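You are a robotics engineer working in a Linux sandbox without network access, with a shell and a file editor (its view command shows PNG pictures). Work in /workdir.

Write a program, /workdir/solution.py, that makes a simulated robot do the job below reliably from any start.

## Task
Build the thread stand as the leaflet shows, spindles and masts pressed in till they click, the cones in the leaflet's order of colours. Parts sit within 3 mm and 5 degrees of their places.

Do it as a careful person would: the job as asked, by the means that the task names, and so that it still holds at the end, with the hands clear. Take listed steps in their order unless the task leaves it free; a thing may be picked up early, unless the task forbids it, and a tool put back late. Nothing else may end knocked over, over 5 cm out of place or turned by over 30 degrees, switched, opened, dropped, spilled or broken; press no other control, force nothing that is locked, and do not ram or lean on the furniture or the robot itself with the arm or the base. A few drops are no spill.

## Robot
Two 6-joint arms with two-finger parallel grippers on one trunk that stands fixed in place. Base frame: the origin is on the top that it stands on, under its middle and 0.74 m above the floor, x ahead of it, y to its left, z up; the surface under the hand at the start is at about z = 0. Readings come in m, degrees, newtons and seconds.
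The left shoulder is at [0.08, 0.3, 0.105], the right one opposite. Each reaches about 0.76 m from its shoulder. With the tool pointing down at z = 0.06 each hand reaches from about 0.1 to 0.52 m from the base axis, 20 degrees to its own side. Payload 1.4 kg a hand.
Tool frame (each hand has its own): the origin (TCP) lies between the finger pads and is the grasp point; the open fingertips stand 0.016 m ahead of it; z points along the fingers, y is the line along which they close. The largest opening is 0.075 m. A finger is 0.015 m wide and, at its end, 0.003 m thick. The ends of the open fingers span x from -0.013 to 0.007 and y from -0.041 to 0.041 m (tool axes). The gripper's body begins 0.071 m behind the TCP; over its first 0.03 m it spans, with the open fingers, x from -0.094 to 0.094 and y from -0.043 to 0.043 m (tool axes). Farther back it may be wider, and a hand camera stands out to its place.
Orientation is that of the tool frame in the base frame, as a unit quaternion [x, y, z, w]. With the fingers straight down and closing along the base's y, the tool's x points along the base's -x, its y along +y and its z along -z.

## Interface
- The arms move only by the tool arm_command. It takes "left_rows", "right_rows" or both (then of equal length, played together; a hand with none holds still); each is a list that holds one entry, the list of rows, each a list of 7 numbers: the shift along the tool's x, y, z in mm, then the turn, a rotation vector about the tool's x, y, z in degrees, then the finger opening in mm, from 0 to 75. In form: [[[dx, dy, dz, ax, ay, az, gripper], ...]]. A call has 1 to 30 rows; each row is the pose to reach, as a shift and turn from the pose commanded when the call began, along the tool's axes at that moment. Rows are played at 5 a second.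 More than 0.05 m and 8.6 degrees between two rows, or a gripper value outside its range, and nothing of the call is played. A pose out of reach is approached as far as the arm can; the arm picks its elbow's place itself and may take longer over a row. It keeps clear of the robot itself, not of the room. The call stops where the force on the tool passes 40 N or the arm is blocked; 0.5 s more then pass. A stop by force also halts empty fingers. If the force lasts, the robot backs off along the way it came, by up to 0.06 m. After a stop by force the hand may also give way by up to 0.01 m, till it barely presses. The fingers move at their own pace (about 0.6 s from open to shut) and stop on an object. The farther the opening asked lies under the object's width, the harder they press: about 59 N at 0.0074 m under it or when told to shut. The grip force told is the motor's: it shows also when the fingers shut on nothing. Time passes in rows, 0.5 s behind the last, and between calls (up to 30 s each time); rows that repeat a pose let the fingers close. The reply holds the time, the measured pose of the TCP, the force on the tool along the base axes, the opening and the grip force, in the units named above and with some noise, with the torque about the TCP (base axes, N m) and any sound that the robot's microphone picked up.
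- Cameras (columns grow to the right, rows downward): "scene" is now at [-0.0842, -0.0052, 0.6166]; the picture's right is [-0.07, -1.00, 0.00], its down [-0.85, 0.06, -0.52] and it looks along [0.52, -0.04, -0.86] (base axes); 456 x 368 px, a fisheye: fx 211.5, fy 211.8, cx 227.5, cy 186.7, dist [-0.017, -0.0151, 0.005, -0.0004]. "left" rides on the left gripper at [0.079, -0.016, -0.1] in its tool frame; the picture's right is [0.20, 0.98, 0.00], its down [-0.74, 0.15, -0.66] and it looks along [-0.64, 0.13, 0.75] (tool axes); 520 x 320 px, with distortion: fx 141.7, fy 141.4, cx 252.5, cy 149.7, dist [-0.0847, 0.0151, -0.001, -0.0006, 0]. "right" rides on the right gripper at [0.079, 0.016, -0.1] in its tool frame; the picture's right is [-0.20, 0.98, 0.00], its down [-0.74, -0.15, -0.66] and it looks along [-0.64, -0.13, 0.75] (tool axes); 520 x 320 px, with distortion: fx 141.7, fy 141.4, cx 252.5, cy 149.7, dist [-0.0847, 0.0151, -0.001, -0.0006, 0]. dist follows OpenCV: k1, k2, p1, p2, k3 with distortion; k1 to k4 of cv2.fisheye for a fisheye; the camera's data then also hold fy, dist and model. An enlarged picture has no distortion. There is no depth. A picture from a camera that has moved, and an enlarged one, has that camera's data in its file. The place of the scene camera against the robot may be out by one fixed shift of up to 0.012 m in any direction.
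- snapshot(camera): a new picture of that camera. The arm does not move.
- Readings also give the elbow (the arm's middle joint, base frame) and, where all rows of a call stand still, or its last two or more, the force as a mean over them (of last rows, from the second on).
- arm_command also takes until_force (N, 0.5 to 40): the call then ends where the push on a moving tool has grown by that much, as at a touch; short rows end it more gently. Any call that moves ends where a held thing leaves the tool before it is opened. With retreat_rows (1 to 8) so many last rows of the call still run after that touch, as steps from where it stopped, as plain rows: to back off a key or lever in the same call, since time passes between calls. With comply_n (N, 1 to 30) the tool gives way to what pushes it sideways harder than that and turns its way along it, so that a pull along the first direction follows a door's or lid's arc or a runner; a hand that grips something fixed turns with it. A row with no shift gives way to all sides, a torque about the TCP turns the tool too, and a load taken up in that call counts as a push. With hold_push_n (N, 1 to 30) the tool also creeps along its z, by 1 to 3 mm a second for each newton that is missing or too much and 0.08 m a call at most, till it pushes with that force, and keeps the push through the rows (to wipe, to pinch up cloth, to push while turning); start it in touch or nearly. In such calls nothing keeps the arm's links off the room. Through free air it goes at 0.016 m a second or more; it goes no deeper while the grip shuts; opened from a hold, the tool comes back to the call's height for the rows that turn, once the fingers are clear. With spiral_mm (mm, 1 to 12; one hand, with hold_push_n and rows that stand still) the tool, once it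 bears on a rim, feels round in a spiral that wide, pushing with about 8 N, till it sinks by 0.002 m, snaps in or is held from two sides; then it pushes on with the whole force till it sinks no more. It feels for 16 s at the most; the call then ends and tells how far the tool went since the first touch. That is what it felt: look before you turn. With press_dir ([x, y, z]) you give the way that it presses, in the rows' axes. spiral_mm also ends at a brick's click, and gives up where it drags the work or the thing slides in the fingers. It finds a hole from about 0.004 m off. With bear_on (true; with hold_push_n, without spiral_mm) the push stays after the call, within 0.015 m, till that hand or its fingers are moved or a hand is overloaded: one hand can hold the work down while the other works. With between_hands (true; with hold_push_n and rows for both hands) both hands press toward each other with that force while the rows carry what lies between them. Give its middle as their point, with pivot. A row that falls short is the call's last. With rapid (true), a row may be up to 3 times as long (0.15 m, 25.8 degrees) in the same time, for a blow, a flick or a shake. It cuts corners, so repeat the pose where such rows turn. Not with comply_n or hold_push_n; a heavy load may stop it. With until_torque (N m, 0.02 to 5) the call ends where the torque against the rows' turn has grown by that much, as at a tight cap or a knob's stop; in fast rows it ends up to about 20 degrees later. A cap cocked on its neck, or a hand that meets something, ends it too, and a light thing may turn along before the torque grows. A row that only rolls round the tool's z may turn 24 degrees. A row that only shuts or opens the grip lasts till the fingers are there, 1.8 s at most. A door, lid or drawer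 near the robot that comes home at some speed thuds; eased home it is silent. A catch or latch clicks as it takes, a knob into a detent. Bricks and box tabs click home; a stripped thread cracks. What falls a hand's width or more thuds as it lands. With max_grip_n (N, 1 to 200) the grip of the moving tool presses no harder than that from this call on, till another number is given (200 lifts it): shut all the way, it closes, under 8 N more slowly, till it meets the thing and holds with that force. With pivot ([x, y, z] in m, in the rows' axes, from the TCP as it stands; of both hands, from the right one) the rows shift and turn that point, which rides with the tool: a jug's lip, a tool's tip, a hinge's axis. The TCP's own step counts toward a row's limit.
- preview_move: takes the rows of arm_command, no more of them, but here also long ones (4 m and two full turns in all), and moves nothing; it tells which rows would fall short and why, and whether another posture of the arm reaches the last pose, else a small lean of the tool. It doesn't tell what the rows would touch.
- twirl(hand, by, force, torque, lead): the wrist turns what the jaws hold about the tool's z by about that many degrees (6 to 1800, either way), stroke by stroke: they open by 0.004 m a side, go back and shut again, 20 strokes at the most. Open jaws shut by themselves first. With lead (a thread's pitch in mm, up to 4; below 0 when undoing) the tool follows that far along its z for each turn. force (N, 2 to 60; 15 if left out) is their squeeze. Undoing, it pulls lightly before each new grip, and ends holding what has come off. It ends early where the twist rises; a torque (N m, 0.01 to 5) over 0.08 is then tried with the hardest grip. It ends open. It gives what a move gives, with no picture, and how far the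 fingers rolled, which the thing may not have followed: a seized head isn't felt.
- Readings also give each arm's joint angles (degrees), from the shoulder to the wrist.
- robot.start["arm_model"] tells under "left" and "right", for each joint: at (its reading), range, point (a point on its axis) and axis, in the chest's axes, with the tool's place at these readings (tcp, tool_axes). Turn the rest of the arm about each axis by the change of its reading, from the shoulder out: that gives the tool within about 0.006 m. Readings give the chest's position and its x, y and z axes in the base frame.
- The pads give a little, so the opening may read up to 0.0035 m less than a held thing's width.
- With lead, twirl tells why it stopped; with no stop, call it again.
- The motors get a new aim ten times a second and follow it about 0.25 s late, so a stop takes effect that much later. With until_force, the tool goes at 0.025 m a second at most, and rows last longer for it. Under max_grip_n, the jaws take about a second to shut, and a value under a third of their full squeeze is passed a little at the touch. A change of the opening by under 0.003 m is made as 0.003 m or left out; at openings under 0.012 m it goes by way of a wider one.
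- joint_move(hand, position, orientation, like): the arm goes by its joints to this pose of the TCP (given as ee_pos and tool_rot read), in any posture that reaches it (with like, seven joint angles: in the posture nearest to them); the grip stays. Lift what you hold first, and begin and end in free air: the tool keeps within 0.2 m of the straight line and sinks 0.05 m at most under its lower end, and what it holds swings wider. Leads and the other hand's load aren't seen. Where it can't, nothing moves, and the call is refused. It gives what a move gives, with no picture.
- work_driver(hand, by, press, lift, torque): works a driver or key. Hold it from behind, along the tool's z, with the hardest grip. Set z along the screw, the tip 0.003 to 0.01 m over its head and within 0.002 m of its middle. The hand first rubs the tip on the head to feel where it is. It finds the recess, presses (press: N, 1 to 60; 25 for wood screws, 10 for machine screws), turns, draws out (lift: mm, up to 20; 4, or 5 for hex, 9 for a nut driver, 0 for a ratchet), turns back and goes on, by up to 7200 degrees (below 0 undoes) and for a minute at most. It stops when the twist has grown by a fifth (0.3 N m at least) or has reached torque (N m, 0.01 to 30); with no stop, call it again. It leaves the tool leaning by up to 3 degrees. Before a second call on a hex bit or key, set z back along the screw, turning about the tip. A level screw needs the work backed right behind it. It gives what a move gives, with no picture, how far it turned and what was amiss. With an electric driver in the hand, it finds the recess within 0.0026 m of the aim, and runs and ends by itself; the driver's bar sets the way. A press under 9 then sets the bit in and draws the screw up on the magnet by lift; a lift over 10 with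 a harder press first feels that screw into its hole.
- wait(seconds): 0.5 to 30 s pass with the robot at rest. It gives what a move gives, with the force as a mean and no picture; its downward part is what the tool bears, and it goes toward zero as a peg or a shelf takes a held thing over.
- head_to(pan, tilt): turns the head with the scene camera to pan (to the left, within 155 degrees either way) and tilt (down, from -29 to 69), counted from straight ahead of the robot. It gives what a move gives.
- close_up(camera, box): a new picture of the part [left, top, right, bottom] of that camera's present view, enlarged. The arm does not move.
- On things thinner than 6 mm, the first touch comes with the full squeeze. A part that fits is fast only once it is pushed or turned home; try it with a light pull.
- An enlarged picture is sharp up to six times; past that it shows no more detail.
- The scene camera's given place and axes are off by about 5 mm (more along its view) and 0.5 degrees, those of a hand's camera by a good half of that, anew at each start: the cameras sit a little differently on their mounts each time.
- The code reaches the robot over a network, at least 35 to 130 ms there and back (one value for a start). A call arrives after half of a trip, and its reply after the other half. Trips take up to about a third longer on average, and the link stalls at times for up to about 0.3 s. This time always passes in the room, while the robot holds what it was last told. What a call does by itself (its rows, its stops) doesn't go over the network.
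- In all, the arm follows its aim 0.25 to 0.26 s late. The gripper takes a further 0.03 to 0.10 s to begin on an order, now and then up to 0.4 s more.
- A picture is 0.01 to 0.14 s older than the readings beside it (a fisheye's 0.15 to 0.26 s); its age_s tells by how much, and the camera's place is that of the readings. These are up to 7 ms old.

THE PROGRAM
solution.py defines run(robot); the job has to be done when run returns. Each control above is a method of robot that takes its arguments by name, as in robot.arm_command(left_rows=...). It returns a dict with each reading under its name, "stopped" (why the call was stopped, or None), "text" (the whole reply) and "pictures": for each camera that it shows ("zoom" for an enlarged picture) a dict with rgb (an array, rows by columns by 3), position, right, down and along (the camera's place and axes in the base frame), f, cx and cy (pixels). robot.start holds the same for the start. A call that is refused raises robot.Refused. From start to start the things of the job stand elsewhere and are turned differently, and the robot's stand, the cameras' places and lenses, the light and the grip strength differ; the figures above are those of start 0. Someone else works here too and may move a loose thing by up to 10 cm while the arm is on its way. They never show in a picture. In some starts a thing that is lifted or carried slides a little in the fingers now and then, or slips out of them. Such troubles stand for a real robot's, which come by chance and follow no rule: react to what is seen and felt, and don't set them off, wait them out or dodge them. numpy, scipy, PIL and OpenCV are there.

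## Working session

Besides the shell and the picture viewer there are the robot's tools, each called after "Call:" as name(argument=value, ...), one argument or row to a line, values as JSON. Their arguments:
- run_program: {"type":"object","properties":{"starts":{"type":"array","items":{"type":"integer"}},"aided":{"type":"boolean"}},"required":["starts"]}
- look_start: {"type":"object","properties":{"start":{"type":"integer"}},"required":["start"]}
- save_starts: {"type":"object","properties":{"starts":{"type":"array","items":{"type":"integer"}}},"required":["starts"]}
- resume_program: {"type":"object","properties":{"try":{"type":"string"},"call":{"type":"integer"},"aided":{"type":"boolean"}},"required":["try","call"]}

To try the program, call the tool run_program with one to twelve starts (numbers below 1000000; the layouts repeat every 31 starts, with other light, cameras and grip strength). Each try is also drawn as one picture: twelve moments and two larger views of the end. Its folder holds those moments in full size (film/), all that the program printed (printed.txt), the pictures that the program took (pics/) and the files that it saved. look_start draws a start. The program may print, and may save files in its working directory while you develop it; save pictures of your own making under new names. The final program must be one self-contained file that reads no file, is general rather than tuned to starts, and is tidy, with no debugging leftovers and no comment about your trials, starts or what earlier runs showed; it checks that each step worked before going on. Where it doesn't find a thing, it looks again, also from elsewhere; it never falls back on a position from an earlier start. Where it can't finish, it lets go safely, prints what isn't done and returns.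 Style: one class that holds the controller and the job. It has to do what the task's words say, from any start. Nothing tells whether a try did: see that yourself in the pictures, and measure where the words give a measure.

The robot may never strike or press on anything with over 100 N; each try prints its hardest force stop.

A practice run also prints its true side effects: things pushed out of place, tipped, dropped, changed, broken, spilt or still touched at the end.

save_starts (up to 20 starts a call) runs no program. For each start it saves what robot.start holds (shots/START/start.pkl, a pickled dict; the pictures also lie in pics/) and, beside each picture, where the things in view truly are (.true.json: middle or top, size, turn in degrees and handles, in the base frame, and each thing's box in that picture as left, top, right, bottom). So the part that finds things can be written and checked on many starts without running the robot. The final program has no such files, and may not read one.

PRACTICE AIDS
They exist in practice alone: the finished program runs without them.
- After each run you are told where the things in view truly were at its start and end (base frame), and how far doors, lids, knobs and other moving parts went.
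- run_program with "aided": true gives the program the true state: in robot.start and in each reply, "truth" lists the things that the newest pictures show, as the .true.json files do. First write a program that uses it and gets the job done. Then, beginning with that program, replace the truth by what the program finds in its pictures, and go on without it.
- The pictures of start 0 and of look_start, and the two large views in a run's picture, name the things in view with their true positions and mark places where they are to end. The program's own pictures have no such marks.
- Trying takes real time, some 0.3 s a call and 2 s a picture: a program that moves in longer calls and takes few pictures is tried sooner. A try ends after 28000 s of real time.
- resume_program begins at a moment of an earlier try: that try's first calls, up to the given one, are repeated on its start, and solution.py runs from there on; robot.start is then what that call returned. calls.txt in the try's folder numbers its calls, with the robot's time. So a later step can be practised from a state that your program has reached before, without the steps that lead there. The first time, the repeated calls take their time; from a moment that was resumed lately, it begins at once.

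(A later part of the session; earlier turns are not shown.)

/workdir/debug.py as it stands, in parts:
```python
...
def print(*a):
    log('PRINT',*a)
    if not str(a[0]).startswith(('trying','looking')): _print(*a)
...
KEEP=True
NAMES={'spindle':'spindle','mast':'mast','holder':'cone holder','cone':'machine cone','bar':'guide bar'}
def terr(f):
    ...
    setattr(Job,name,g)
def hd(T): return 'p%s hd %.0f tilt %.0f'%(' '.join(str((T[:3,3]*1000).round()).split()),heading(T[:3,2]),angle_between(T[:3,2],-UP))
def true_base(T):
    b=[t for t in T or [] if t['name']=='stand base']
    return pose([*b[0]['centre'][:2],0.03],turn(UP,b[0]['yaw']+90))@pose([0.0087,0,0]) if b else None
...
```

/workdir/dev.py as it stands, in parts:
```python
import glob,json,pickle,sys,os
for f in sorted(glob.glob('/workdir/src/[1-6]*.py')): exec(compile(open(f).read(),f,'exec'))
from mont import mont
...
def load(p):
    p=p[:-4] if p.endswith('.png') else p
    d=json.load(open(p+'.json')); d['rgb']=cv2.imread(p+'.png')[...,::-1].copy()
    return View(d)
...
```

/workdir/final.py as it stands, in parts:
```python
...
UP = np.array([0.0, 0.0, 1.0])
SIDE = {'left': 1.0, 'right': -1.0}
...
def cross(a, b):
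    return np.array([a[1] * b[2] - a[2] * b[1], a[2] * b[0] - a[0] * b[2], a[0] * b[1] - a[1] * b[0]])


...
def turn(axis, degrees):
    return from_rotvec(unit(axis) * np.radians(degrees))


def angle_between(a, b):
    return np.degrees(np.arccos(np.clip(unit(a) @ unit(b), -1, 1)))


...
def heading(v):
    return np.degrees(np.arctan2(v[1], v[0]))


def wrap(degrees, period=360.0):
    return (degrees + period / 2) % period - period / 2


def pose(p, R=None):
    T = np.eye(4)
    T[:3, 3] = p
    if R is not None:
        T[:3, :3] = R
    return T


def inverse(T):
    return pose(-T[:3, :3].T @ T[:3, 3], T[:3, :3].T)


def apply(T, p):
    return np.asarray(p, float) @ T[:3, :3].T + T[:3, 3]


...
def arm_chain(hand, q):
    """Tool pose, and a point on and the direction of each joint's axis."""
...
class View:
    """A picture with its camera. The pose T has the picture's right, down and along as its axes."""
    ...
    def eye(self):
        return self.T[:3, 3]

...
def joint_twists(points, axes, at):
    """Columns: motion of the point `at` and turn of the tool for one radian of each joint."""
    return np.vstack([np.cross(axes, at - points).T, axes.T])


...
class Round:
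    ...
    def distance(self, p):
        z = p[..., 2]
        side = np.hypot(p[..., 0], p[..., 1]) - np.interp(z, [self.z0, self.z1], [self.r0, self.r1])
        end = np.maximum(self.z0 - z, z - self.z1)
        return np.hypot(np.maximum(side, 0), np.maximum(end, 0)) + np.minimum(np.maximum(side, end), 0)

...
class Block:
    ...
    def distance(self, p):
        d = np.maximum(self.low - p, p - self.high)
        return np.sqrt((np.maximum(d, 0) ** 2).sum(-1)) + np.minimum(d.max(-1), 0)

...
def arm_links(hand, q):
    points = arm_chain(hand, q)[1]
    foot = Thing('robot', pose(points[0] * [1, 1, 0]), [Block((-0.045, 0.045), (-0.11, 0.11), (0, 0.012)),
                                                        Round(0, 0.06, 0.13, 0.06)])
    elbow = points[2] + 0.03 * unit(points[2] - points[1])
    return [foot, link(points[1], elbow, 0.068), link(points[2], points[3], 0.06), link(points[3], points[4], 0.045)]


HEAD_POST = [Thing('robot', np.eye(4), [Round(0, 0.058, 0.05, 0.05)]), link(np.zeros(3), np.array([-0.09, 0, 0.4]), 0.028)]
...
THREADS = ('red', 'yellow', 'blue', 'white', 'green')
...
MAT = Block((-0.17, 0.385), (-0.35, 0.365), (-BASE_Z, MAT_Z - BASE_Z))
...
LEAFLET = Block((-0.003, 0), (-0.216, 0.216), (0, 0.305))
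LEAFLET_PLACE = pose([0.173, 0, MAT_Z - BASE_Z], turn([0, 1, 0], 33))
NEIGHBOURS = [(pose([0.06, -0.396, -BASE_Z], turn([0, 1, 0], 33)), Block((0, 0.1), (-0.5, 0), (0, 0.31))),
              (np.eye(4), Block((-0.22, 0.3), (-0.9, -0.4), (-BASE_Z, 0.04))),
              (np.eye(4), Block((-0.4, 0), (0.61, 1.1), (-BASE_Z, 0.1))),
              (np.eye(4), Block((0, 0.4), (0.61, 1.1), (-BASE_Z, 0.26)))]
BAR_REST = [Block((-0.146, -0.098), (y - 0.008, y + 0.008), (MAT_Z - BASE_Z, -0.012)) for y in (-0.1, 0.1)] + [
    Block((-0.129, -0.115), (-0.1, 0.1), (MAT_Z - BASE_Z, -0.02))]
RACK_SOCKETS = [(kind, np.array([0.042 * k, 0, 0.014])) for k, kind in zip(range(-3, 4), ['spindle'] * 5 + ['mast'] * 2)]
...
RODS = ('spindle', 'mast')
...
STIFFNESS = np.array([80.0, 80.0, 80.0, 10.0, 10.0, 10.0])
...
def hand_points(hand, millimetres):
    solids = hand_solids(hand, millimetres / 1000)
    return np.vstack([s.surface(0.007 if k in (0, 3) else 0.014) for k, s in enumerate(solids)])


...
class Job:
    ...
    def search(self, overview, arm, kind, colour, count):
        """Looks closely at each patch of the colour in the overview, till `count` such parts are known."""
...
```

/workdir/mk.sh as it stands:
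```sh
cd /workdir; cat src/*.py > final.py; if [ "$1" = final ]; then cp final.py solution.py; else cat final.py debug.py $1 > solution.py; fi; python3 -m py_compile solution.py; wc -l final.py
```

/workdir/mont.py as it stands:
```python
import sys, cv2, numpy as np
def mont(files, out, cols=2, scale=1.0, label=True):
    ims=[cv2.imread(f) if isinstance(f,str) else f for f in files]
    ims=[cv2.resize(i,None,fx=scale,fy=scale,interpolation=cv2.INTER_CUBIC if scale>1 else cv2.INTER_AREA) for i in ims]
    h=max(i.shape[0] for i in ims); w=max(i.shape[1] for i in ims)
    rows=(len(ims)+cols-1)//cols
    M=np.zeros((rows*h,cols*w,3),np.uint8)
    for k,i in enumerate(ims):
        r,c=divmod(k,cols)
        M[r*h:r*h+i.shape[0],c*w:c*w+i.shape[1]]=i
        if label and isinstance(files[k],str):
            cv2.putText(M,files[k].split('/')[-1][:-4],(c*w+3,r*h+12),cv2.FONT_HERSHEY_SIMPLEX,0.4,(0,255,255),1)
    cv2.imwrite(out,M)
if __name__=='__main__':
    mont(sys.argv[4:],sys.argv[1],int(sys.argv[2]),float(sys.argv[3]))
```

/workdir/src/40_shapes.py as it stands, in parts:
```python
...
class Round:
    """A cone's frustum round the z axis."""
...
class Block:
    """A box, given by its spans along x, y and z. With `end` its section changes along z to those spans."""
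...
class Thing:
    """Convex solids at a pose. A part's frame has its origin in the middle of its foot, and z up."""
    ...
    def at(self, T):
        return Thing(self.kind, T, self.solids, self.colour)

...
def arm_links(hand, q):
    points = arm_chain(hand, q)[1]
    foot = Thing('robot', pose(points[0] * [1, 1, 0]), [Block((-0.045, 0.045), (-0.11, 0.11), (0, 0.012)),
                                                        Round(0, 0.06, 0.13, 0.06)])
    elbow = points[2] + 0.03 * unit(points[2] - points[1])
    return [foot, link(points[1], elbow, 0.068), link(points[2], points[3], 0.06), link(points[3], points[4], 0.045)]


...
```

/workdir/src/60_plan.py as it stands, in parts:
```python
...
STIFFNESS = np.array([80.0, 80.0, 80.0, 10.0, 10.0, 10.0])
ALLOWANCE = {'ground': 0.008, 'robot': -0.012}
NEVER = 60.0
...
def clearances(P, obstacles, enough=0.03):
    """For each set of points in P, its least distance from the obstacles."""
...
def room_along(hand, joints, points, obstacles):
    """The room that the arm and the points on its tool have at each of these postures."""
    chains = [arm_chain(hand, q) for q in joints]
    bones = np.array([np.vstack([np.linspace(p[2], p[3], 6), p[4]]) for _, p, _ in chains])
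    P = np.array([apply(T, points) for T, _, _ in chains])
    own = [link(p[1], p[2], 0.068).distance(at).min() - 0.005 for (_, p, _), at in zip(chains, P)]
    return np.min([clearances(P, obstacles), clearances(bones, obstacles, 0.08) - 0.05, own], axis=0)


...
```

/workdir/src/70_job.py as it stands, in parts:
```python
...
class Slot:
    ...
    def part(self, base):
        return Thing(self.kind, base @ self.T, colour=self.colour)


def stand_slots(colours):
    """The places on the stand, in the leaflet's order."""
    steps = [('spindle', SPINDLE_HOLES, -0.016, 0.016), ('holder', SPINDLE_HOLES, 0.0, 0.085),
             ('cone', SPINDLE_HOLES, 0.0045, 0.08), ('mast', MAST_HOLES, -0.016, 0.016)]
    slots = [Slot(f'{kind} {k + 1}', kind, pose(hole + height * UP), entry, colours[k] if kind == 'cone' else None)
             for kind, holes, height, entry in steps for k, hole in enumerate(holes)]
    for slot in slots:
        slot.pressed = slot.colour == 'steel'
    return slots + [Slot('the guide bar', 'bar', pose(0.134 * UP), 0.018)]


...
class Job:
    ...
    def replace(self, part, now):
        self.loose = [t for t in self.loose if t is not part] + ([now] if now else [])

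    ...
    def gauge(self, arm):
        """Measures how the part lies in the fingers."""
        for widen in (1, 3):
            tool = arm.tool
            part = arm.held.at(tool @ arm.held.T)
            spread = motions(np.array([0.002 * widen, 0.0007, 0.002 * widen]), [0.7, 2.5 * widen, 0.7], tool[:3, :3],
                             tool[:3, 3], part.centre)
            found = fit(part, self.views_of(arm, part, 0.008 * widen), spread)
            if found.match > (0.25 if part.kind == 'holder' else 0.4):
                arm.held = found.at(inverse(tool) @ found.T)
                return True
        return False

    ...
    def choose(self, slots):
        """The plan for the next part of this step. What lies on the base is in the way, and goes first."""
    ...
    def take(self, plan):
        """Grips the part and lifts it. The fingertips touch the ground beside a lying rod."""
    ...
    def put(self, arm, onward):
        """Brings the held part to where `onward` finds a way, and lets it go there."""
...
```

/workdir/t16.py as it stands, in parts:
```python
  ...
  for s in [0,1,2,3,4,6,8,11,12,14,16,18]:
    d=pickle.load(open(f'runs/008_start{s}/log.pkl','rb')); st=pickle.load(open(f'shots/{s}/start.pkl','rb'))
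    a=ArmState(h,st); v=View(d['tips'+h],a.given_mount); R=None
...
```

```bash
cd /workdir && cat > g1.py <<'E'
from dev import *
import re,collections
PARKED = np.array([98.0, 12.0, 55.0, 80.0, 0.0, 0.0])
o=pickle.load(open('runs/013_start10/prev.pkl','rb'))
print(collections.Counter(x for *_,t in o for x in set(re.findall(r'row \d+: ([^;]*);',t))), sum(t.startswith('REF') for *_,t in o))
rows=[]
for h,qs,w,t in o:
    m=re.search(r'fall short: row (\d+)',t); k=int(m.group(1))-1 if m else None
    if m and 'body' not in t: continue
    other='left' if h=='right' else 'right'
    def ds(q):
        T,p,_=arm_chain(h,q); P=apply(T,hand_points(h,int(w))); bones=np.vstack([np.linspace(p[2],p[3],6),p[4]])
        ol=arm_links(other,PARKED*[SIDE[other],1,1,1,1,1]); own=arm_links(h,q)
        L=HEAD_POST+ol[:2]+own[:2]
        d=[x.distance(P).min() for x in L]+[min(x.distance(bones).min()-0.05 for x in HEAD_POST+ol[:2])]
        j=int(np.argmin(d)); pt=P[L[j].distance(P).argmin()] if j<6 else p[3]
        return d[j],j,pt,apply(inverse(T),pt)
    if k is None: rows.append((0,h,*min((ds(q) for q in qs[13::3]),key=lambda x:x[0])))
    elif k>=14: rows.append((1,h,*ds(qs[k])))
names='postfoot post otherfoot otherupper ownfoot ownupper bones'.split()
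for j,n in enumerate(names):
    a=np.array([r[2] for r in rows if r[3]==j and r[0]])*1000; b=np.array([r[2] for r in rows if r[3]==j and not r[0]])*1000
    print(n,'blocked',len(a),np.percentile(a,[10,50,90,100]).round() if len(a) else '','free',len(b),np.percentile(b,[0,10,50]).round() if len(b) else '')
for r in sorted([r for r in rows if r[0] and r[2]>0.016],key=lambda r:(r[3],-r[2]))[:45]: print(r[1],names[r[3]],round(r[2]*1000),(r[4]*1000).round(),(r[5]*1000).round())
E
python3 g1.py
```

```text
Counter({"the arm would meet the robot's body": 253, 'joint 6 at its end (1 is at the shoulder)': 3, 'joint 4, 6 at its end (1 is at the shoulder)': 1}) 0
postfoot blocked 66 [-2.  7. 22. 24.] free 286 [-8. 10. 33.]
post blocked 27 [ 2.  9. 17. 27.] free 49 [-12.   5.  27.]
otherfoot blocked 22 [ 1. 17. 29. 39.] free 66 [ 2. 15. 39.]
otherupper blocked 0  free 1 [17. 17. 17.]
ownfoot blocked 11 [ 4. 13. 24. 25.] free 35 [10. 16. 42.]
ownupper blocked 109 [-22.  -7.  12.  24.] free 199 [-30. -13.  16.]
bones blocked 8 [-17.   3.  10.  11.] free 7 [-32. -16.  10.]
right postfoot 24 [47. 49. 66.] [  5.  30. -27.]
right postfoot 24 [ 58. -45.  55.] [-1. 20.  7.]
left postfoot 24 [61. 42. 52.] [  5. -21.   2.]
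right postfoot 23 [51. 48. 62.] [103.  32. -99.]
left postfoot 22 [62. 22. 65.] [-59. -29. -27.]
left postfoot 22 [57. 36. 63.] [-39. -23. -11.]
right postfoot 22 [ 58. -41.  54.] [-15.  22.  -7.]
right postfoot 21 [ 52. -45.  60.] [ 5. 36.  3.]
left postfoot 20 [ 44. -51.  60.] [  5. -20.   7.]
right postfoot 19 [62. 25. 59.] [ 5. 21.  3.]
left postfoot 19 [65. -7. 61.] [-59. -44. -27.]
right postfoot 19 [55. 40. 55.] [ 5. 20.  7.]
right postfoot 19 [33. 60. 54.] [  2. -20.   7.]
left postfoot 18 [57. 27. 63.] [  5. -34. -35.]
right postfoot 18 [ 49. -35.  65.] [-59. -30. -27.]
left postfoot 18 [56.  6. 66.] [-70.  49. -35.]
left postfoot 17 [ 58. -25.  62.] [  5. -40. -20.]
left postfoot 17 [28. 60. 56.] [  5. -21.   3.]
left postfoot 17 [65.  4. 56.] [  5. -38. -43.]
right postfoot 16 [ 33. -56.  57.] [-34.  22.  -7.]
right post 27 [ 16.  36. 116.] [-94.  48. -71.]
left post 19 [29. -2. 88.] [-90. -58. -50.]
right post 17 [ -0.  34. 135.] [-94.  48. -71.]
left post 16 [ 19.   9. 113.] [-94.  48. -71.]
right otherfoot 39 [ 61. 165.  41.] [  5. -18.  16.]
left otherfoot 32 [  80. -210.  131.] [-59. -37. -27.]
right otherfoot 29 [ 90. 216. 132.] [-59.  44. -28.]
right otherfoot 29 [123. 172.  27.] [ 5. 21. -2.]
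left otherfoot 25 [  74. -198.   37.] [103. -32. -88.]
left otherfoot 24 [ 127. -195.   23.] [  5. -21.  -2.]
right otherfoot 23 [ 75. 218. 112.] [  5.  58. -50.]
right otherfoot 20 [ 44. 171.  20.] [-25. -36.   3.]
left otherfoot 19 [ 128. -261.  129.] [-59.  30. -28.]
right otherfoot 17 [118. 250. 134.] [-69. -34. -35.]
right otherfoot 17 [117. 248. 126.] [-56.  48. -71.]
left otherfoot 17 [  98. -234.  129.] [-59. -44. -28.]
left ownfoot 25 [ 86. 188.  37.] [103.  -2. -88.]
right ownfoot 24 [  95. -197.   36.] [103.   2. -88.]
left ownfoot 23 [ 77. 182.  33.] [103.  -2. -88.]
right ownfoot 23 [  91. -195.   35.] [103.  32. -88.]
left ownfoot 21 [ 86. 224.  67.] [ 103.   -2. -122.]
left ownupper 24 [101. 202.  84.] [  75.  -14. -125.]
left ownupper 23 [ 61. 184. 154.] [103. -22. -88.]
left ownupper 23 [116. 205. 108.] [  36.    7. -125.]
left ownupper 20 [ 93. 191.  88.] [  8. -48. -71.]
```

```bash
cd /workdir && awk '$1>=512 && $1<=646' runs/012_start11/log.txt | grep -vE 'insp|reg True|settle' | cut -c1-150 | head -70; cat src/50_fit.py
```

```text
 512 ===  cone white -> cone 4 13s cost 0.9 left [443. 389. 54.] lean 1 grip 20/66 | take 0.0 p[443. 389. 72.] hd 12 tilt 20 open 60 | put 0.6 p[332. 
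 513   travel left p[418. 383. 142.] hd 12 tilt 20 err [ 2. -0. -0.8] 0.1s
 513   reg False [0. 0. 0.] 2
 515    fit cone d [-0.3 -1.4 0.9] [-0.5 -0.4 0. ] m 0.50 s 1.00 nv 2 c [442.8 388. 54.5] lean 0.4 TE [-2.6 0.8 0.5] 0
 516   glide [423.7 384. 125.8] err [ 0.9 -0.4 4.5] F [-0.1 -0.8 0.3] w 60.3
 517   glide [442.7 388. 73. ] err [0.6 0.6 0.7] F [ 1.9 -0.1 1.8] w 60.3
 518   fingers 37.7
 519   glide [443.1 387.9 110.5] err [-2.3 -0.3 -6.5] F [-0.7 -0.4 -2.4] w 37.7
 520   travel left p[332. 38. 196.] hd -68 tilt 20 err [ 2.9 3.5 -2.1] 0.2s
 523    fit cone d [ 1.2 0.5 -0.7] [-0.9 -0.6 -0.1] m 0.40 s 0.65 nv 2 c [335.8 42.6 177.5] lean 0.9 TE [0.2 1.2 0.5] 1
 525    fit cone d [-1.3 0.6 1.7] [-0.6 0.2 -0.1] m 0.38 s 0.60 nv 2 c [334. 42.4 179.9] lean 0.4 TE [-1.6 1. 2.9] 1
 526   AIM cone 4
 529    fit cone d [ 1.1 0.5 -0.9] [-0.8 -0.6 -0.1] m 0.39 s 0.64 nv 2 c [335.8 42.5 177.4] lean 0.8 TE [0.2 1.1 0.4] 1
 531    fit cone d [-1.3 0.5 1.6] [-0.6 0.2 -0. ] m 0.39 s 0.60 nv 2 c [334. 42.3 179.8] lean 0.4 TE [-1.5 0.9 2.8] 1
 531 PRINT trying again: cone 4 is not to be seen in the fingers
 533   travel left p[332. 38. 196.] hd -48 tilt 20 err [ 0.2 2.1 -0. ] 0.1s
 536    fit cone d [ 2.2 0.4 -2.2] [-0.5 -1.4 -0. ] m 0.39 s 0.66 nv 2 c [333.6 41.3 177.5] lean 1.3 TE [ 0. 0.9 -1.5] 1
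 538    fit cone d [-0.2 1.5 0.2] [ 1.3 0.6 -0.1] m 0.35 s 0.62 nv 2 c [332.9 40.9 179.9] lean 1.7 TE [-0.7 0.5 0.9] 1
 539   AIM cone 4
 542    fit cone d [ 2.2 0.4 -2.3] [-0.4 -1.2 -0.1] m 0.39 s 0.66 nv 2 c [333.7 41.3 177.4] lean 1.1 TE [ 1.1 0.9 -1.6] 1
 544    fit cone d [-0.5 1.6 0.2] [ 1.5 0.9 -0.1] m 0.33 s 0.62 nv 2 c [332.8 40.8 179.8] lean 2.0 TE [0.2 0.4 0.8] 1
 544 PRINT trying again: cone 4 is not to be seen in the fingers
 546   travel left p[399. 359. 109.] hd 10 tilt 20 err [-1.2 2.8 -2.9] 0.1s
 547   reg False [0. 0. 0.] 0
 549    fit cone d [-2.7 -0.1 1.9] [-0.1 1.4 0. ] m 0.41 s 0.57 nv 2 c [396. 361.8 92.5] lean 2.4 TE [-3.1 0.1 3.5] 2
 550   glide [399.4 359.1 69.5] err [-1.2 0.6 1.1] F [0. 1.1 3.7] w 36.8
 551   fingers 61.8
 552   glide [373.6 355.6 141.2] err [ 0.8 -1.4 -2.7] F [ 0.3 0.4 -1.8] w 61.8
 553   travel left p[ 8. 667. 289.] hd 98 tilt 33 err [ 1.8 0.2 -0.4] 0.1s
 557 found cone white [396.4 361.2 54. ] lean 0 match 0.54 seen 1.00 TE [-2.7 1.4 -0. ] 0
 557 ===  cone green -> cone 5 14s cost 1.1 left [322. 438. 54.] lean 1 grip 25/66 | take 0.0 p[322. 438. 72.] hd 31 tilt 25 open 60 | put 0.5 p[335. 
 558   travel left p[295. 421. 140.] hd 31 tilt 25 err [-1.5 -0.3 0.3] 0.1s
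 559   reg False [0. 0. 0.] 0
 561    fit cone d [-0. -0.2 0.4] [ 0.1 -0.2 -0. ] m 0.57 s 0.92 nv 2 c [322.3 437.9 54.4] lean 0.8 TE [-3.6 0.3 0.4] 0
 562   glide [301.5 425.2 123.6] err [-1. -0.2 0.3] F [0.1 0.4 2. ] w 61.8
 563   glide [322.2 437.7 72.9] err [-0.7 -0.4 -0.7] F [ 0.9 -0.9 1.1] w 61.8
 564   fingers 36.5
 565   glide [322. 437.2 109.8] err [-2. -1.5 -5.5] F [-0.1 -0.4 -1.9] w 36.5
 566   travel left p[334. -20. 195.] hd -68 tilt 25 err [ 0.5 4.8 -0.7] 0.4s
 569    fit cone d [ 0.5 -0.7 -0.7] [-0.4 0.1 -0. ] m 0.55 s 0.64 nv 2 c [335.5 -15.5 178.5] lean 0.8 TE [-0.5 0.1 0.5] 2
 570   AIM cone 5
 573    fit cone d [-0.1 -0. -0. ] [-0. 0.1 0. ] m 0.56 s 0.64 nv 2 c [335.6 -15.6 178.5] lean 0.9 TE [-0.4 0. 0.5] 2
 574   glide [333.7 -19.3 182.2] err [-0.3 2.8 -7.7] F [ 3. -2.3 1.2] w 36.5
 577    fit cone d [0. 0. 0.] [0. 0. 0.] m 0.57 s 0.63 nv 2 c [335.3 -18. 158. ] lean 1.5 TE [-0.6 0.6 0. ] 2
 578   glide [333.7 -19.3 182.2] err [-1.5 1.8 -8.1] F [ 2.2 -1.5 0.4] w 36.5
 587    fit cone d [0. 0.1 0.6] [-0.2 -0.1 0.2] m 0.52 s 0.64 nv 2 c [334.3 -20.7 165.5] lean 0.4 TE [-0.6 0.9 0.5] 1
 588   glide [333.7 -19.6 167.6] err [-0.4 1.4 -5.6] F [ 3. -2.7 2.5] w 36.5
 589   glide [333.7 -19.6 98.1] err [-1.7 1.2 -0.7] F [ 2.2 -2.3 2.5] w 36.5
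 590   fingers 62.3
 591   glide [320. 9.8 164.9] err [-0.2 -0. -2.8] F [-0.2 0.3 -1.2] w 62.3
 593   travel left p[ 8. 667. 289.] hd 98 tilt 33 err [ 0.2 -1.4 0.8] 0.2s
 596 ===  cone white -> cone 4 14s cost 1.9 left [396. 361. 54.] lean 0 grip 25/76 | take 0.0 p[396. 361. 82.] hd 10 tilt 25 open 59 | put 0.8 p[332. 
 597   travel left p[365. 355. 150.] hd 10 tilt 25 err [-0.7 1.4 -1.5] 0.1s
 598   reg False [0. 0. 0.] 1
 600    fit cone d [ 0.1 0.1 -0.2] [-0.2 0.2 -0. ] m 0.49 s 0.97 nv 2 c [396.7 361.4 53.7] lean 0.2 TE [-2.4 1.7 -0.3] 0
 601   glide [373.4 357.1 133.2] err [-1.9 0. -0.1] F [-0.1 0.5 0.7] w 58.3
 602   glide [396.8 361.4 82.2] err [-0.2 0.1 1.3] F [-1.4 -0.5 -0.1] w 58.3
 603   fingers 34.5
 604   glide [396.6 361.1 123. ] err [-1.7 -0.5 -4.7] F [ 0.3 -0.1 -1.6] w 34.5
 605   travel left p[332. 38. 209.] hd -88 tilt 25 err [ 1.2 1. -1.3] 0.2s
 608    fit cone d [0.7 0.5 0.9] [ 0.2 -0.2 -0.2] m 0.39 s 0.67 nv 2 c [333.8 39.8 179.4] lean 0.7 TE [-0.7 0.4 1.4] 1
 610    fit cone d [ 1. -0.7 -0.6] [-1.6 -0.4 0. ] m 0.42 s 0.66 nv 2 c [334. 40. 177.9] lean 1.1 TE [-0.6 0.6 -0.1] 1
 611   AIM cone 4
 614    fit cone d [ 0.1 -0.2 -0.2] [-0.1 -0.1 0. ] m 0.41 s 0.68 nv 2 c [334. 40. 177.7] lean 1.3 TE [-0.5 0.6 -0.3] 1
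 615   glide [331.7 36.8 196. ] err [-0.4 2. -3.6] F [-0.5 0.6 -0.7] w 34.5
 618    fit cone d [ 0.2 -0.3 0.3] [ 0.1 -0.1 -0. ] m 0.37 s 0.68 nv 2 c [332.4 39. 162.6] lean 1.0 TE [-0.1 0.5 -0.4] 3
 620    fit cone d [-0. 0.1 0.5] [ 0.5 0. -0.1] m 0.37 s 0.66 nv 2 c [332.3 39. 162.8] lean 1.4 TE [-0.2 0.6 -0.2] 3
 620 PRINT trying again: cone 4 is not to be seen in the fingers
 622   travel left p[332. 37. 210.] hd -69 tilt 23 err [1. 2.8 0.7] 0.1s
 625    fit cone d [ 0.2 -0.5 0.1] [-0.9 -0.5 0. ] m 0.39 s 0.69 nv 2 c [332.9 41. 181.1] lean 0.5 TE [-0.7 0.6 0.1] 2


# ---------------------------------------------------------------- fitting solids to pictures

THREADS = ('red', 'yellow', 'blue', 'white', 'green')


def above(x, limit, width):
    return np.clip(0.5 + (x - limit) / (2 * width), 0, 1)


def likeness(view, colour):
    """For each pixel, how well it agrees with a colour (0 to 1)."""
    if colour not in view.maps:
        n = np.log((cv2.GaussianBlur(view.rgb.astype(np.float32), (0, 0), 1.0) + 3) / (np.float32(view.white) + 3))
        a, b, light = n[..., 0] - n[..., 1], n[..., 2] - n[..., 1], n.max(-1)
        tests = {'red': [(a + b, 0.25, 0.1), (a, 0.3, 0.08)],
                 'yellow': [(-a - b, 0.22, 0.08), (a, 0.04, 0.05), (-b, 0.38, 0.08)],
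                 'green': [(-a, -0.02, 0.05), (-b, 0.2, 0.08)],
                 'blue': [(a + b, 0.27, 0.06), (b, 0.3, 0.08)],
                 'navy': [(-a - b, -0.33, 0.05), (b - a, 0.22, 0.08)],
                 'white': [(a - b, -0.2, 0.05), (b - a, -0.15, 0.05), (-abs(a + b), -0.15, 0.05), (light, -1.0, 0.1)],
                 'black': [(a - b, -0.22, 0.06), (b - a, -0.17, 0.06), (-abs(a + b), -0.2, 0.06), (-light, 0.85, 0.2)],
                 'wood': [(a, 0.195, 0.025), (-b, 0.2, 0.04), (b, -0.55, 0.05)]}
        view.maps[colour] = np.min([above(*test) for test in tests[colour]], axis=0).astype(np.float32)
    return view.maps[colour]


def silhouette(view, things, grow=0.0):
    mask = np.zeros((view.h, view.w), np.uint8)
    for thing in things:
        for solid in thing.solids:
            p = apply(inverse(view.T) @ thing.T, solid.corners)
            if p[:, 2].max() > 0.02:
                uv = p[:, :2] / np.maximum(p[:, 2:], 0.01) * view.f + view.c
                hull = cv2.convexHull(np.round(uv * 4).astype(np.int32))
                cv2.fillConvexPoly(mask, hull, 1, shift=2)
    return cv2.dilate(mask, disc(grow)) if grow else mask


def hidden(view, thing, others):
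    """The pixels where the robot or other things may stand before this one."""
    toward = (view.eye - thing.centre) * [1, 1, 0]
    before = [o for o in others if o.kind in SHAPES and o.kind not in ('base', 'rack')
              and (o.centre - thing.centre) @ toward > 0.005 * np.linalg.norm(toward)]
    return silhouette(view, view.cover + before, 0.0012 / max(view.pixel_size(thing.centre), 1e-4))


def painted(thing):
    """The solids that have the thing's colour: a cone's card tube has not."""
    return thing.solids[1:2] if thing.kind == 'cone' else thing.solids


def contour(view, thing, count):
    """Points on the thing's outline in the picture: places in the room, pixels, outward normals."""
    starts, ends, normals = [], [], []
    for solid in painted(thing):
        P = apply(thing.T, solid.corners)
        uv = view.project(P)
        ring = cv2.convexHull(uv.astype(np.float32), returnPoints=False).ravel()
        side = uv[np.roll(ring, -1)] - uv[ring]
        starts.append(P[ring])
        ends.append(P[np.roll(ring, -1)])
        normals.append(np.c_[side[:, 1], -side[:, 0]])
    starts, ends, normals = np.vstack(starts), np.vstack(ends), np.vstack(normals)
    lengths = np.linalg.norm(normals, axis=1) + 1e-9
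    share = np.r_[0, np.cumsum(lengths)]
    at = np.interp((np.arange(count) + 0.5) / count * share[-1], share, np.arange(len(share)))
    k = np.minimum(at.astype(int), len(lengths) - 1)
    P, normals = starts[k] + (at - k)[:, None] * (ends[k] - starts[k]), normals[k] / lengths[k, None]
    uv = view.project(P)
    outer = sample(silhouette(view, [thing]), (uv + 2.2 * normals)[None])[0] < 0.3
    return P[outer], uv[outer], normals[outer]


def evidence(view, thing, uv, normals, step, half, mask):
    """For each outline point and each step along its normal, how much it looks like the thing's edge."""
    offsets = np.arange(-half - 5, half + 6) * step
    along = np.array([-2, -1, 0, 1, 2])[:, None, None, None] * np.c_[-normals[:, 1], normals[:, 0]][:, None]
    width = max(1.0, 0.0007 / view.pixel_size(thing.centre))
    at = uv[:, None] + offsets[:, None] * normals[:, None] + along * width
    image = cv2.GaussianBlur(view.rgb.astype(np.float32), (0, 0), max(0.6, 0.6 * step))
    rgb = sample(image, at).mean(0)
    change = np.linalg.norm(np.gradient(rgb, axis=1), axis=-1) / min(step, 1.0)
    level = ndimage.uniform_filter1d(rgb.mean(-1), 7, axis=1) + 25
    table = change / (ndimage.maximum_filter1d(change, 7, axis=1) + 0.035 * level)
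    if thing.colour != 'steel':
        own = ndimage.uniform_filter1d(sample(likeness(view, thing.colour), at).mean(0), 5, axis=1)
        inside, outside = np.roll(own, 3, axis=1), np.roll(own, -3, axis=1)
        table = 0.55 * table * inside * (1 - 0.6 * outside) + 0.55 * (inside - outside)
    blind = (sample(mask, at[2]) > 0.2) | (at[2] < 1).any(-1) | (at[2] > [view.w - 2, view.h - 2]).any(-1)
    blind = ndimage.maximum_filter1d(blind, 3, axis=1)
    return table[:, 5:-5], ~blind[:, 5:-5]


def motions(shift, turns, axes=np.eye(3), about=None, centre=None):
    """Rows of small motions: shifts (m) along and turns (degrees) round the axes, for `fit`."""
    rows = np.zeros((6, 6))
    rows[:3, :3], rows[3:, 3:] = (axes * shift).T, (axes * np.radians(turns)).T
    if about is not None:
        rows[3:, :3] = np.cross(rows[3:, 3:], centre - about)
    return rows[abs(rows).sum(1) > 0]


def fit(thing, views, spread, others=(), levels=3):
    """The thing where its outline lies best in the views. `spread` holds the motions of its middle that are
    likely, one deviation each. The result's `match` tells how well it fits, `seen` how much of it shows."""
    random = np.random.default_rng(0)
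    masks = [hidden(view, thing, others) for view in views]
    middle = thing.T @ pose(thing.middle)
    x, half = np.zeros(len(spread)), 36

    def moved(x):
        return thing.at(nudged(middle, x @ spread) @ pose(-thing.middle))

    for width in (1.0, 0.3, 0.1)[:levels]:
        now, tables, slopes, shown, weights = moved(x), [], [], [], []
        for view, mask in zip(views, masks):
            P, uv, normals = contour(view, now, 150)
            moves = spread[:, None, :3] + np.cross(spread[:, None, 3:], P - now.centre)
            slope = ((view.project(P + 0.05 * moves) - uv) * normals).sum(-1) / 0.05
            step = max(0.5, 3 * width * np.linalg.norm(slope, axis=0).max(initial=0) / half)
            table, visible = evidence(view, now, uv, normals, step, half, mask)
            for other in others:
                if other.kind in ('base', 'rack') and thing.colour == 'steel':
                    visible[other.distance(P) < 0] = False
            if visible[:, half].sum() < 6:
                continue
            sector = (np.arctan2(normals[:, 1], normals[:, 0]) / np.pi * 5 + 5).astype(int)
            weight = np.bincount(sector)[sector] ** -0.4
            tables.append(np.where(visible, table, 0.25 if thing.colour == 'steel' else 0.3))
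            slopes.append(slope / step)
            shown.append(visible)
            weights.append(weight / weight.sum())
        if not tables:
            return now
        table, slope, weight = np.vstack(tables), np.hstack(slopes), np.concatenate(weights)
        table[:, [0, -1]] = 0
        rows = np.arange(len(table)) * table.shape[1]
        pool = np.zeros((1, len(x)))
        for size in 1.3 * width * 0.55 ** np.arange(8):
            steps = random.normal(size=(900, len(x))) * size * (random.random((900, len(x))) < 0.7)
            pool = np.vstack([pool, pool[random.integers(len(pool), size=900)] + steps])
            at = np.clip(pool @ slope + half, 0, 2 * half - 1e-3)
            cell, flat = at.astype(int), table.ravel()
            values = flat[rows + cell] * (cell + 1 - at) + flat[rows + cell + 1] * (at - cell)
            order = np.argsort(((x + pool) ** 2).sum(1) / 2 - 60 * values @ weight)
            pool = pool[order[:24]]
        visible = np.vstack(shown)[np.arange(len(table)), np.round(at[order[0]]).astype(int)] * weight
        x = x + pool[0]
    now = moved(x)
    now.match, now.seen = values[order[0]] @ visible / (visible.sum() + 0.05), visible.sum() / len(views)
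    return now
```

```bash
cd /workdir && cat > g2.py <<'E'
from dev import *
np.set_printoptions(precision=2,suppress=True,linewidth=200)
runs=sys.argv[1:]
for run in runs:
  D=pickle.load(open(f'runs/{run}/dyn.pkl','rb'))
  for hand in ('right','left'):
    L=[d for d in D if d[1]==hand]; X=[[] for _ in range(6)]; Y=[[] for _ in range(6)]
    kinds=['holder','cone','spindle','mast','bar']
    for a,b in zip(L,L[1:]):
        if not b[7] or not a[7] or 'press' in b[6] or 'set_fingers' in b[6] or ('insert' in b[6] and 'aim' not in b[6]): continue
        if 'glide' not in b[6] or b[0]-a[0]>12: continue
        if 'put' in b[6] and 'insert' not in b[6] and b[5]: continue
        q=b[3]; T,p,ax=arm_chain(hand,q); lead=b[2]-q; dq=q-a[3]
        c=apply(T,b[5][1]) if b[5] else T[:3,3]
        tw=-joint_twists(p,ax,c)[2]
        masses = np.array([[0, 0, 0], (p[1] + p[2]) / 2, (p[2] + p[3]) / 2,(p[3] + p[4]) / 2, p[4], apply(T, [-0.04, 0, -0.09])])
        weights = np.array([0, 13.7, 9.8, 4.4, 3.9, 5.9])
        load = np.array([-cross(weights[j:] @ (masses[j:] - p[j]), UP) @ ax[j] for j in range(6)])
        for j in range(6):
            if abs(dq[j])>0.6:
                X[j].append([np.sign(dq[j]),1,load[j]]+[-np.degrees(tw[j])/STIFFNESS[j]*(bool(b[5]) and b[5][0]==k) for k in kinds]); Y[j].append(lead[j])
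    print(run,hand)
    for j in range(1,5):
        A,y=np.array(X[j]),np.array(Y[j])
        if len(y)<8: continue
        A=A[:,[0,1,3,4,5,6,7]]
        w=np.linalg.solve(A.T@A+1e-3*np.eye(A.shape[1]),A.T@y); print('  j',j,len(y),'fric,bias',w[:2],'weights',w[2:],'rms %.2f'%(A@w-y).std())
E
python3 g2.py 012_start2 012_start11 012_start12
```

```text
012_start2 right
  j 1 44 fric,bias [0.6  0.09] weights [ 0.32  1.08  1.72 -0.54  0.  ] rms 0.41
  j 2 66 fric,bias [ 0.56 -0.23] weights [-0.44  0.73  0.05  2.35  0.  ] rms 0.36
  j 3 64 fric,bias [0.47 0.07] weights [ 0.34  0.45 -0.31 -0.41  0.  ] rms 0.29
  j 4 20 fric,bias [0.27 0.05] weights [-0.47 -0.45 -0.58  0.    0.  ] rms 0.20
012_start2 left
  j 1 16 fric,bias [ 0.71 -0.03] weights [-1.4   0.    0.    0.    2.37] rms 0.31
  j 2 28 fric,bias [ 0.45 -0.24] weights [-0.09  0.99  0.    0.    0.39] rms 0.42
  j 3 25 fric,bias [0.42 0.06] weights [-0.04  0.4   0.    0.    0.96] rms 0.28
  j 4 8 fric,bias [ 0.33 -0.19] weights [-3.12  0.    0.    0.    0.  ] rms 0.16
012_start11 right
  j 1 27 fric,bias [0.59 0.19] weights [-1.03  0.21  0.33  0.4   0.  ] rms 0.40
  j 2 36 fric,bias [ 0.74 -0.57] weights [ 2.87  0.7  -0.59 -0.26  0.  ] rms 0.53
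  j 3 36 fric,bias [0.57 0.33] weights [-1.66  0.79  1.18  0.99  0.  ] rms 0.40
  j 4 11 fric,bias [ 0.31 -0.06] weights [-0.81  3.23  1.84  0.    0.  ] rms 0.18
012_start11 left
  j 1 49 fric,bias [ 0.58 -0.08] weights [ 1.03  1.43  1.1  -1.36  2.5 ] rms 0.37
  j 2 62 fric,bias [ 0.56 -0.12] weights [-0.17  0.74 -2.1   1.64 -1.07] rms 0.65
  j 3 61 fric,bias [ 0.47 -0.03] weights [ 0.61  0.3   1.29 -0.21  0.92] rms 0.38
  j 4 13 fric,bias [ 0.32 -0.17] weights [ 0.    1.66  0.17  0.   -0.16] rms 0.06
012_start12 right
  j 1 58 fric,bias [0.7  0.22] weights [-0.66  1.58  1.07  0.76  0.  ] rms 0.52
  j 2 75 fric,bias [ 0.65 -0.21] weights [ 2.95 -0.92 -0.05 -0.01  0.  ] rms 0.61
  j 3 76 fric,bias [0.51 0.02] weights [-1.28  1.02 -0.57  0.75  0.  ] rms 0.35
  j 4 16 fric,bias [0.35 0.18] weights [ 0.    2.05 -2.11  0.94  0.  ] rms 0.15
012_start12 left
  j 1 8 fric,bias [ 0.77 -0.14] weights [0.   0.05 0.   0.   0.  ] rms 0.33
  j 2 10 fric,bias [ 0.45 -0.02] weights [0.56 2.34 0.   0.   0.  ] rms 0.27
  j 3 10 fric,bias [ 0.31 -0.05] weights [0.34 0.34 0.   0.   0.  ] rms 0.15
```

```bash
cd /workdir && python3 - <<'E'
import re
def sub(f,a,b,n=1):
    s=open(f).read(); assert s.count(a)>=1,(f,a); open(f,'w').write(s.replace(a,b) if n==0 else s.replace(a,b,n))
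sub('src/40_shapes.py',"Block((-0.045, 0.045), (-0.11, 0.11), (0, 0.012)),\n                                                        Round(0, 0.06, 0.13, 0.06)])","Block((-0.045, 0.045), (-0.11, 0.11), (0, 0.018)),\n                                                        Round(0, 0.065, 0.13, 0.065)])")
sub('src/60_plan.py',"'robot': -0.012}","'robot': -0.019}")
sub('src/60_plan.py',"clearances(bones, obstacles, 0.08) - 0.05","clearances(bones, obstacles, 0.08) - 0.045")
sub('src/70_job.py',"if found.match > (0.25 if part.kind == 'holder' else 0.4):","if found.match > (0.4 if part.kind in RODS else 0.26):")
E
cat > ed.py <<'E'
def sub(f,a,b,n=1):
    f='/workdir/'+f if '/' in f or f=='debug.py' else [x for x in __import__('glob').glob('/workdir/src/'+f+'*')][0]
    s=open(f).read(); assert s.count(a)>=1,(f,a); open(f,'w').write(s.replace(a,b) if n==0 else s.replace(a,b,n))
E
cat > psim.py <<'E'
"""planning only, on true layouts: python3 psim.py starts [kinds]"""
from dev import *
import time
exec(compile(open('/workdir/src/70_job.py').read(),'70_job','exec'))
np.set_printoptions(precision=0,suppress=True,linewidth=200)
class R0:
    Refused=Exception
def layout(s):
    r=R0(); r.start=pickle.load(open(f'shots/{s}/start.pkl','rb')); job=Job(r)
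    L={}
    for f in sorted(glob.glob(f'shots/{s}/pics/*.true.json'),key=lambda f:'scene' not in f):
        d=json.load(open(f)); d=d if isinstance(d,list) else d.get('things',d)
        for t in d: L[(t['name'],tuple(t.get('centre',[0])))]=t
    L=list(L.values()); b=[t for t in L if t['name']=='stand base'][0]
    job.base=job.bench=pose([*b['centre'][:2],0.03],turn(UP,b['yaw']+90))@pose([0.0087,0,0])
    job.scene=View(r.start['pictures']['scene'])
    job.fixtures += [Thing('ground', np.eye(4), [Block((-0.3, 1), (-1, 1), (-0.2, 0))]),Thing('ground', job.bench, [MAT]), Thing('rest', job.bench, BAR_REST),Thing('leaflet', job.bench @ LEAFLET_PLACE, [LEAFLET])]
    job.fixtures += [Thing('leaflet', job.bench @ T, [block]) for T, block in NEIGHBOURS]
    job.slots=stand_slots(THREADS); job.rack=Thing('rack',job.bench@pose([0.003,-0.25,-0.024]))
    job.loose=[Thing(k,job.rack.T@pose(p)) for k,p in RACK_SOCKETS]; n=0
    for t in L:
        kind={'cone holder':'holder','machine cone':'cone','guide bar':'bar'}.get(t['name'])
        if not kind: continue
        R=np.eye(3); c=np.array(t['centre'])
        if kind=='bar': R=turn(UP,t['yaw']+90)@turn([0,1,0],90 if t['tilt']>45 else 0); c[2]=max(c[2],0.012) if c[2]>0.008 else c[2]
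        elif t['tilt']>45:
            want=180 if c[1]<0.2 else 90; h=min((t['yaw']+90,t['yaw']-90),key=lambda a:abs(wrap(a-want))); R=turn(UP,h)@turn([0,1,0],t['tilt'])
        p=Thing(kind,np.eye(4),colour=THREADS[n] if kind=='cone' else None); n+=kind=='cone'
        job.loose.append(p.at(pose(c-R@p.middle,R)))
    return job
def hd(T): return 'p%s hd %.0f tilt %.0f'%(' '.join(str((T[:3,3]*1000).round()).split()),heading(T[:3,2]),angle_between(T[:3,2],-UP))
def pplan(r): return 'cost %.1f %s %s lean %.0f grip %.0f/%.0f | take %.1f %s o%.0f | put %.1f %s'%(r.cost,r.arm.hand,' '.join(str((r.part.centre*1000).round()).split()),r.part.lean,angle_between(r.grip.T[:3,2],-UP),r.grip.T[2,3]*1000,r.take.cost,hd(r.take.T),r.take.opening*1000,r.put.cost,hd(r.put.T))
def sim(s,kinds,least=0,prep=None):
    job=layout(s)
    if prep: prep(job)
    for _ in range(40):
        waiting=[x for x in job.slots if not x.done]
        if not waiting: break
        kind=waiting[0].kind; W=[x for x in waiting if x.kind==kind]
        if kind not in kinds:
            for x in W: x.done=True
            job.loose=[t for t in job.loose if t.kind!=kind]; continue
        t=time.process_time()
        try: r=job.choose(W)
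        except Hitch as e:
            print(s,'FAIL',e,'%.0fs'%(time.process_time()-t),flush=True)
            for x in W: x.done=True
            job.loose=[t for t in job.loose if t.kind!=kind]; continue
        sl=r.put.slot; there=r.part.at(r.put.T@inverse(r.grip.T))
        if r.cost>least or sl not in job.slots: print(s,r.part.kind,r.part.colour,'->',sl.name,'(lean %.0f)'%there.lean if sl not in job.slots else '','%.0fs'%(time.process_time()-t),pplan(r),flush=True)
        job.replace(r.part,None if sl in job.slots else sl.part(job.base) if there.lean<45 else there); sl.done=True
if __name__=='__main__':
    for s in sys.argv[1].split(','): sim(int(s),sys.argv[2].split(','),float(sys.argv[3]) if len(sys.argv)>3 else 0)
E
python3 -m cProfile -o prof.out psim.py 10 holder,cone; python3 -c "
import pstats; pstats.Stats('prof.out').sort_stats('tottime').print_stats(14)" | tail -22 | cut -c1-150
```

```text
10 holder black -> holder 1  19s cost 3.9 left [480. 46. 31.] lean 0 grip 25/42 | take 0.0 p[480. 46. 48.] hd -30 tilt 25 o45 | put 2.8 p[367. 16. 72.] hd -70 tilt 25
10 holder black -> holder 2  15s cost 3.8 right [ 470. -216. 31.] lean 0 grip 20/34 | take 0.1 p[ 470. -216. 40.] hd 30 tilt 20 o47 | put 3.4 p[367. -42. 64.] hd 80 tilt 20
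10 holder black -> holder 3  26s cost 3.9 right [478. -66. 31.] lean 0 grip 15/34 | take 0.1 p[478. -66. 40.] hd 50 tilt 15 o47 | put 3.7 p[ 367. -100. 64.] hd 80 tilt 15
10 holder black -> holder 4  19s cost 4.5 right [ 445. -416. 31.] lean 0 grip 15/42 | take 0.4 p[ 445. -416. 48.] hd -10 tilt 15 o36 | put 3.5 p[ 367. -158. 72.] hd 10 tilt 15
10 holder black -> holder 5  20s cost 5.0 right [ 570. -373. 31.] lean 0 grip 30/42 | take 1.3 p[ 570. -373. 48.] hd 40 tilt 30 o36 | put 2.3 p[ 367. -216. 72.] hd 20 tilt 30
10 cone yellow -> cone 2  9s cost 1.5 left [423. 222. 54.] lean 0 grip 25/66 | take 0.0 p[423. 222. 73.] hd -10 tilt 25 o60 | put 1.0 p[367. -42. 100.] hd -60 tilt 25
10 cone blue -> cone 3  10s cost 1.5 right [226. 132. 54.] lean 0 grip 25/76 | take 0.0 p[226. 132. 82.] hd 70 tilt 25 o59 | put 0.5 p[ 367. -100. 110.] hd 70 tilt 25
10 cone white -> cone 4  9s cost 1.8 right [335. 135. 54.] lean 0 grip 25/66 | take 0.0 p[335. 135. 73.] hd 60 tilt 25 o60 | put 1.2 p[ 367. -158. 100.] hd 70 tilt 25
10 cone green -> cone 5  13s cost 3.6 right [501. 166. 54.] lean 0 grip 50/73 | take 0.1 p[495. 161. 80.] hd 40 tilt 50 o60 | put 0.9 p[ 360. -221. 108.] hd 40 tilt 50
10 FAIL there is no way to take a cone 170s
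         165221576 function calls (165205051 primitive calls) in 314.144 seconds

   Ordered by: internal time
   List reduced from 2572 to 14 due to restriction <14>

   ncalls  tottime  percall  cumtime  percall filename:lineno(function)
  5882430   83.420    0.000   83.420    0.000 {method 'reduce' of 'numpy.ufunc' objects}
    65170   45.642    0.001  161.175    0.002 /workdir/src/60_plan.py:19(clearances)
   800823   17.096    0.000   22.119    0.000 /workdir/src/40_shapes.py:17(distance)
  2279212   14.104    0.000   14.104    0.000 {Rodrigues}
   460021   12.829    0.000   17.923    0.000 /workdir/src/10_kin.py:111(joints_for)
  1117367    8.006    0.000    8.259    0.000 /workdir/src/10_kin.py:65(apply)
   293267    6.999    0.000   36.321    0.000 /workdir/src/10_kin.py:133(arm_chain)
   795616    6.906    0.000   44.264    0.000 /workdir/src/40_shapes.py:81(distance)
  2932600    5.225    0.000   17.202    0.000 /workdir/src/10_kin.py:15(unit)
   593912    5.207    0.000   19.248    0.000 /workdir/src/40_shapes.py:12(ring)
  2279212    5.079    0.000   34.952    0.000 /workdir/src/10_kin.py:32(turn)
  8673116    4.947    0.000    4.947    0.000 {built-in method numpy.array}
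```

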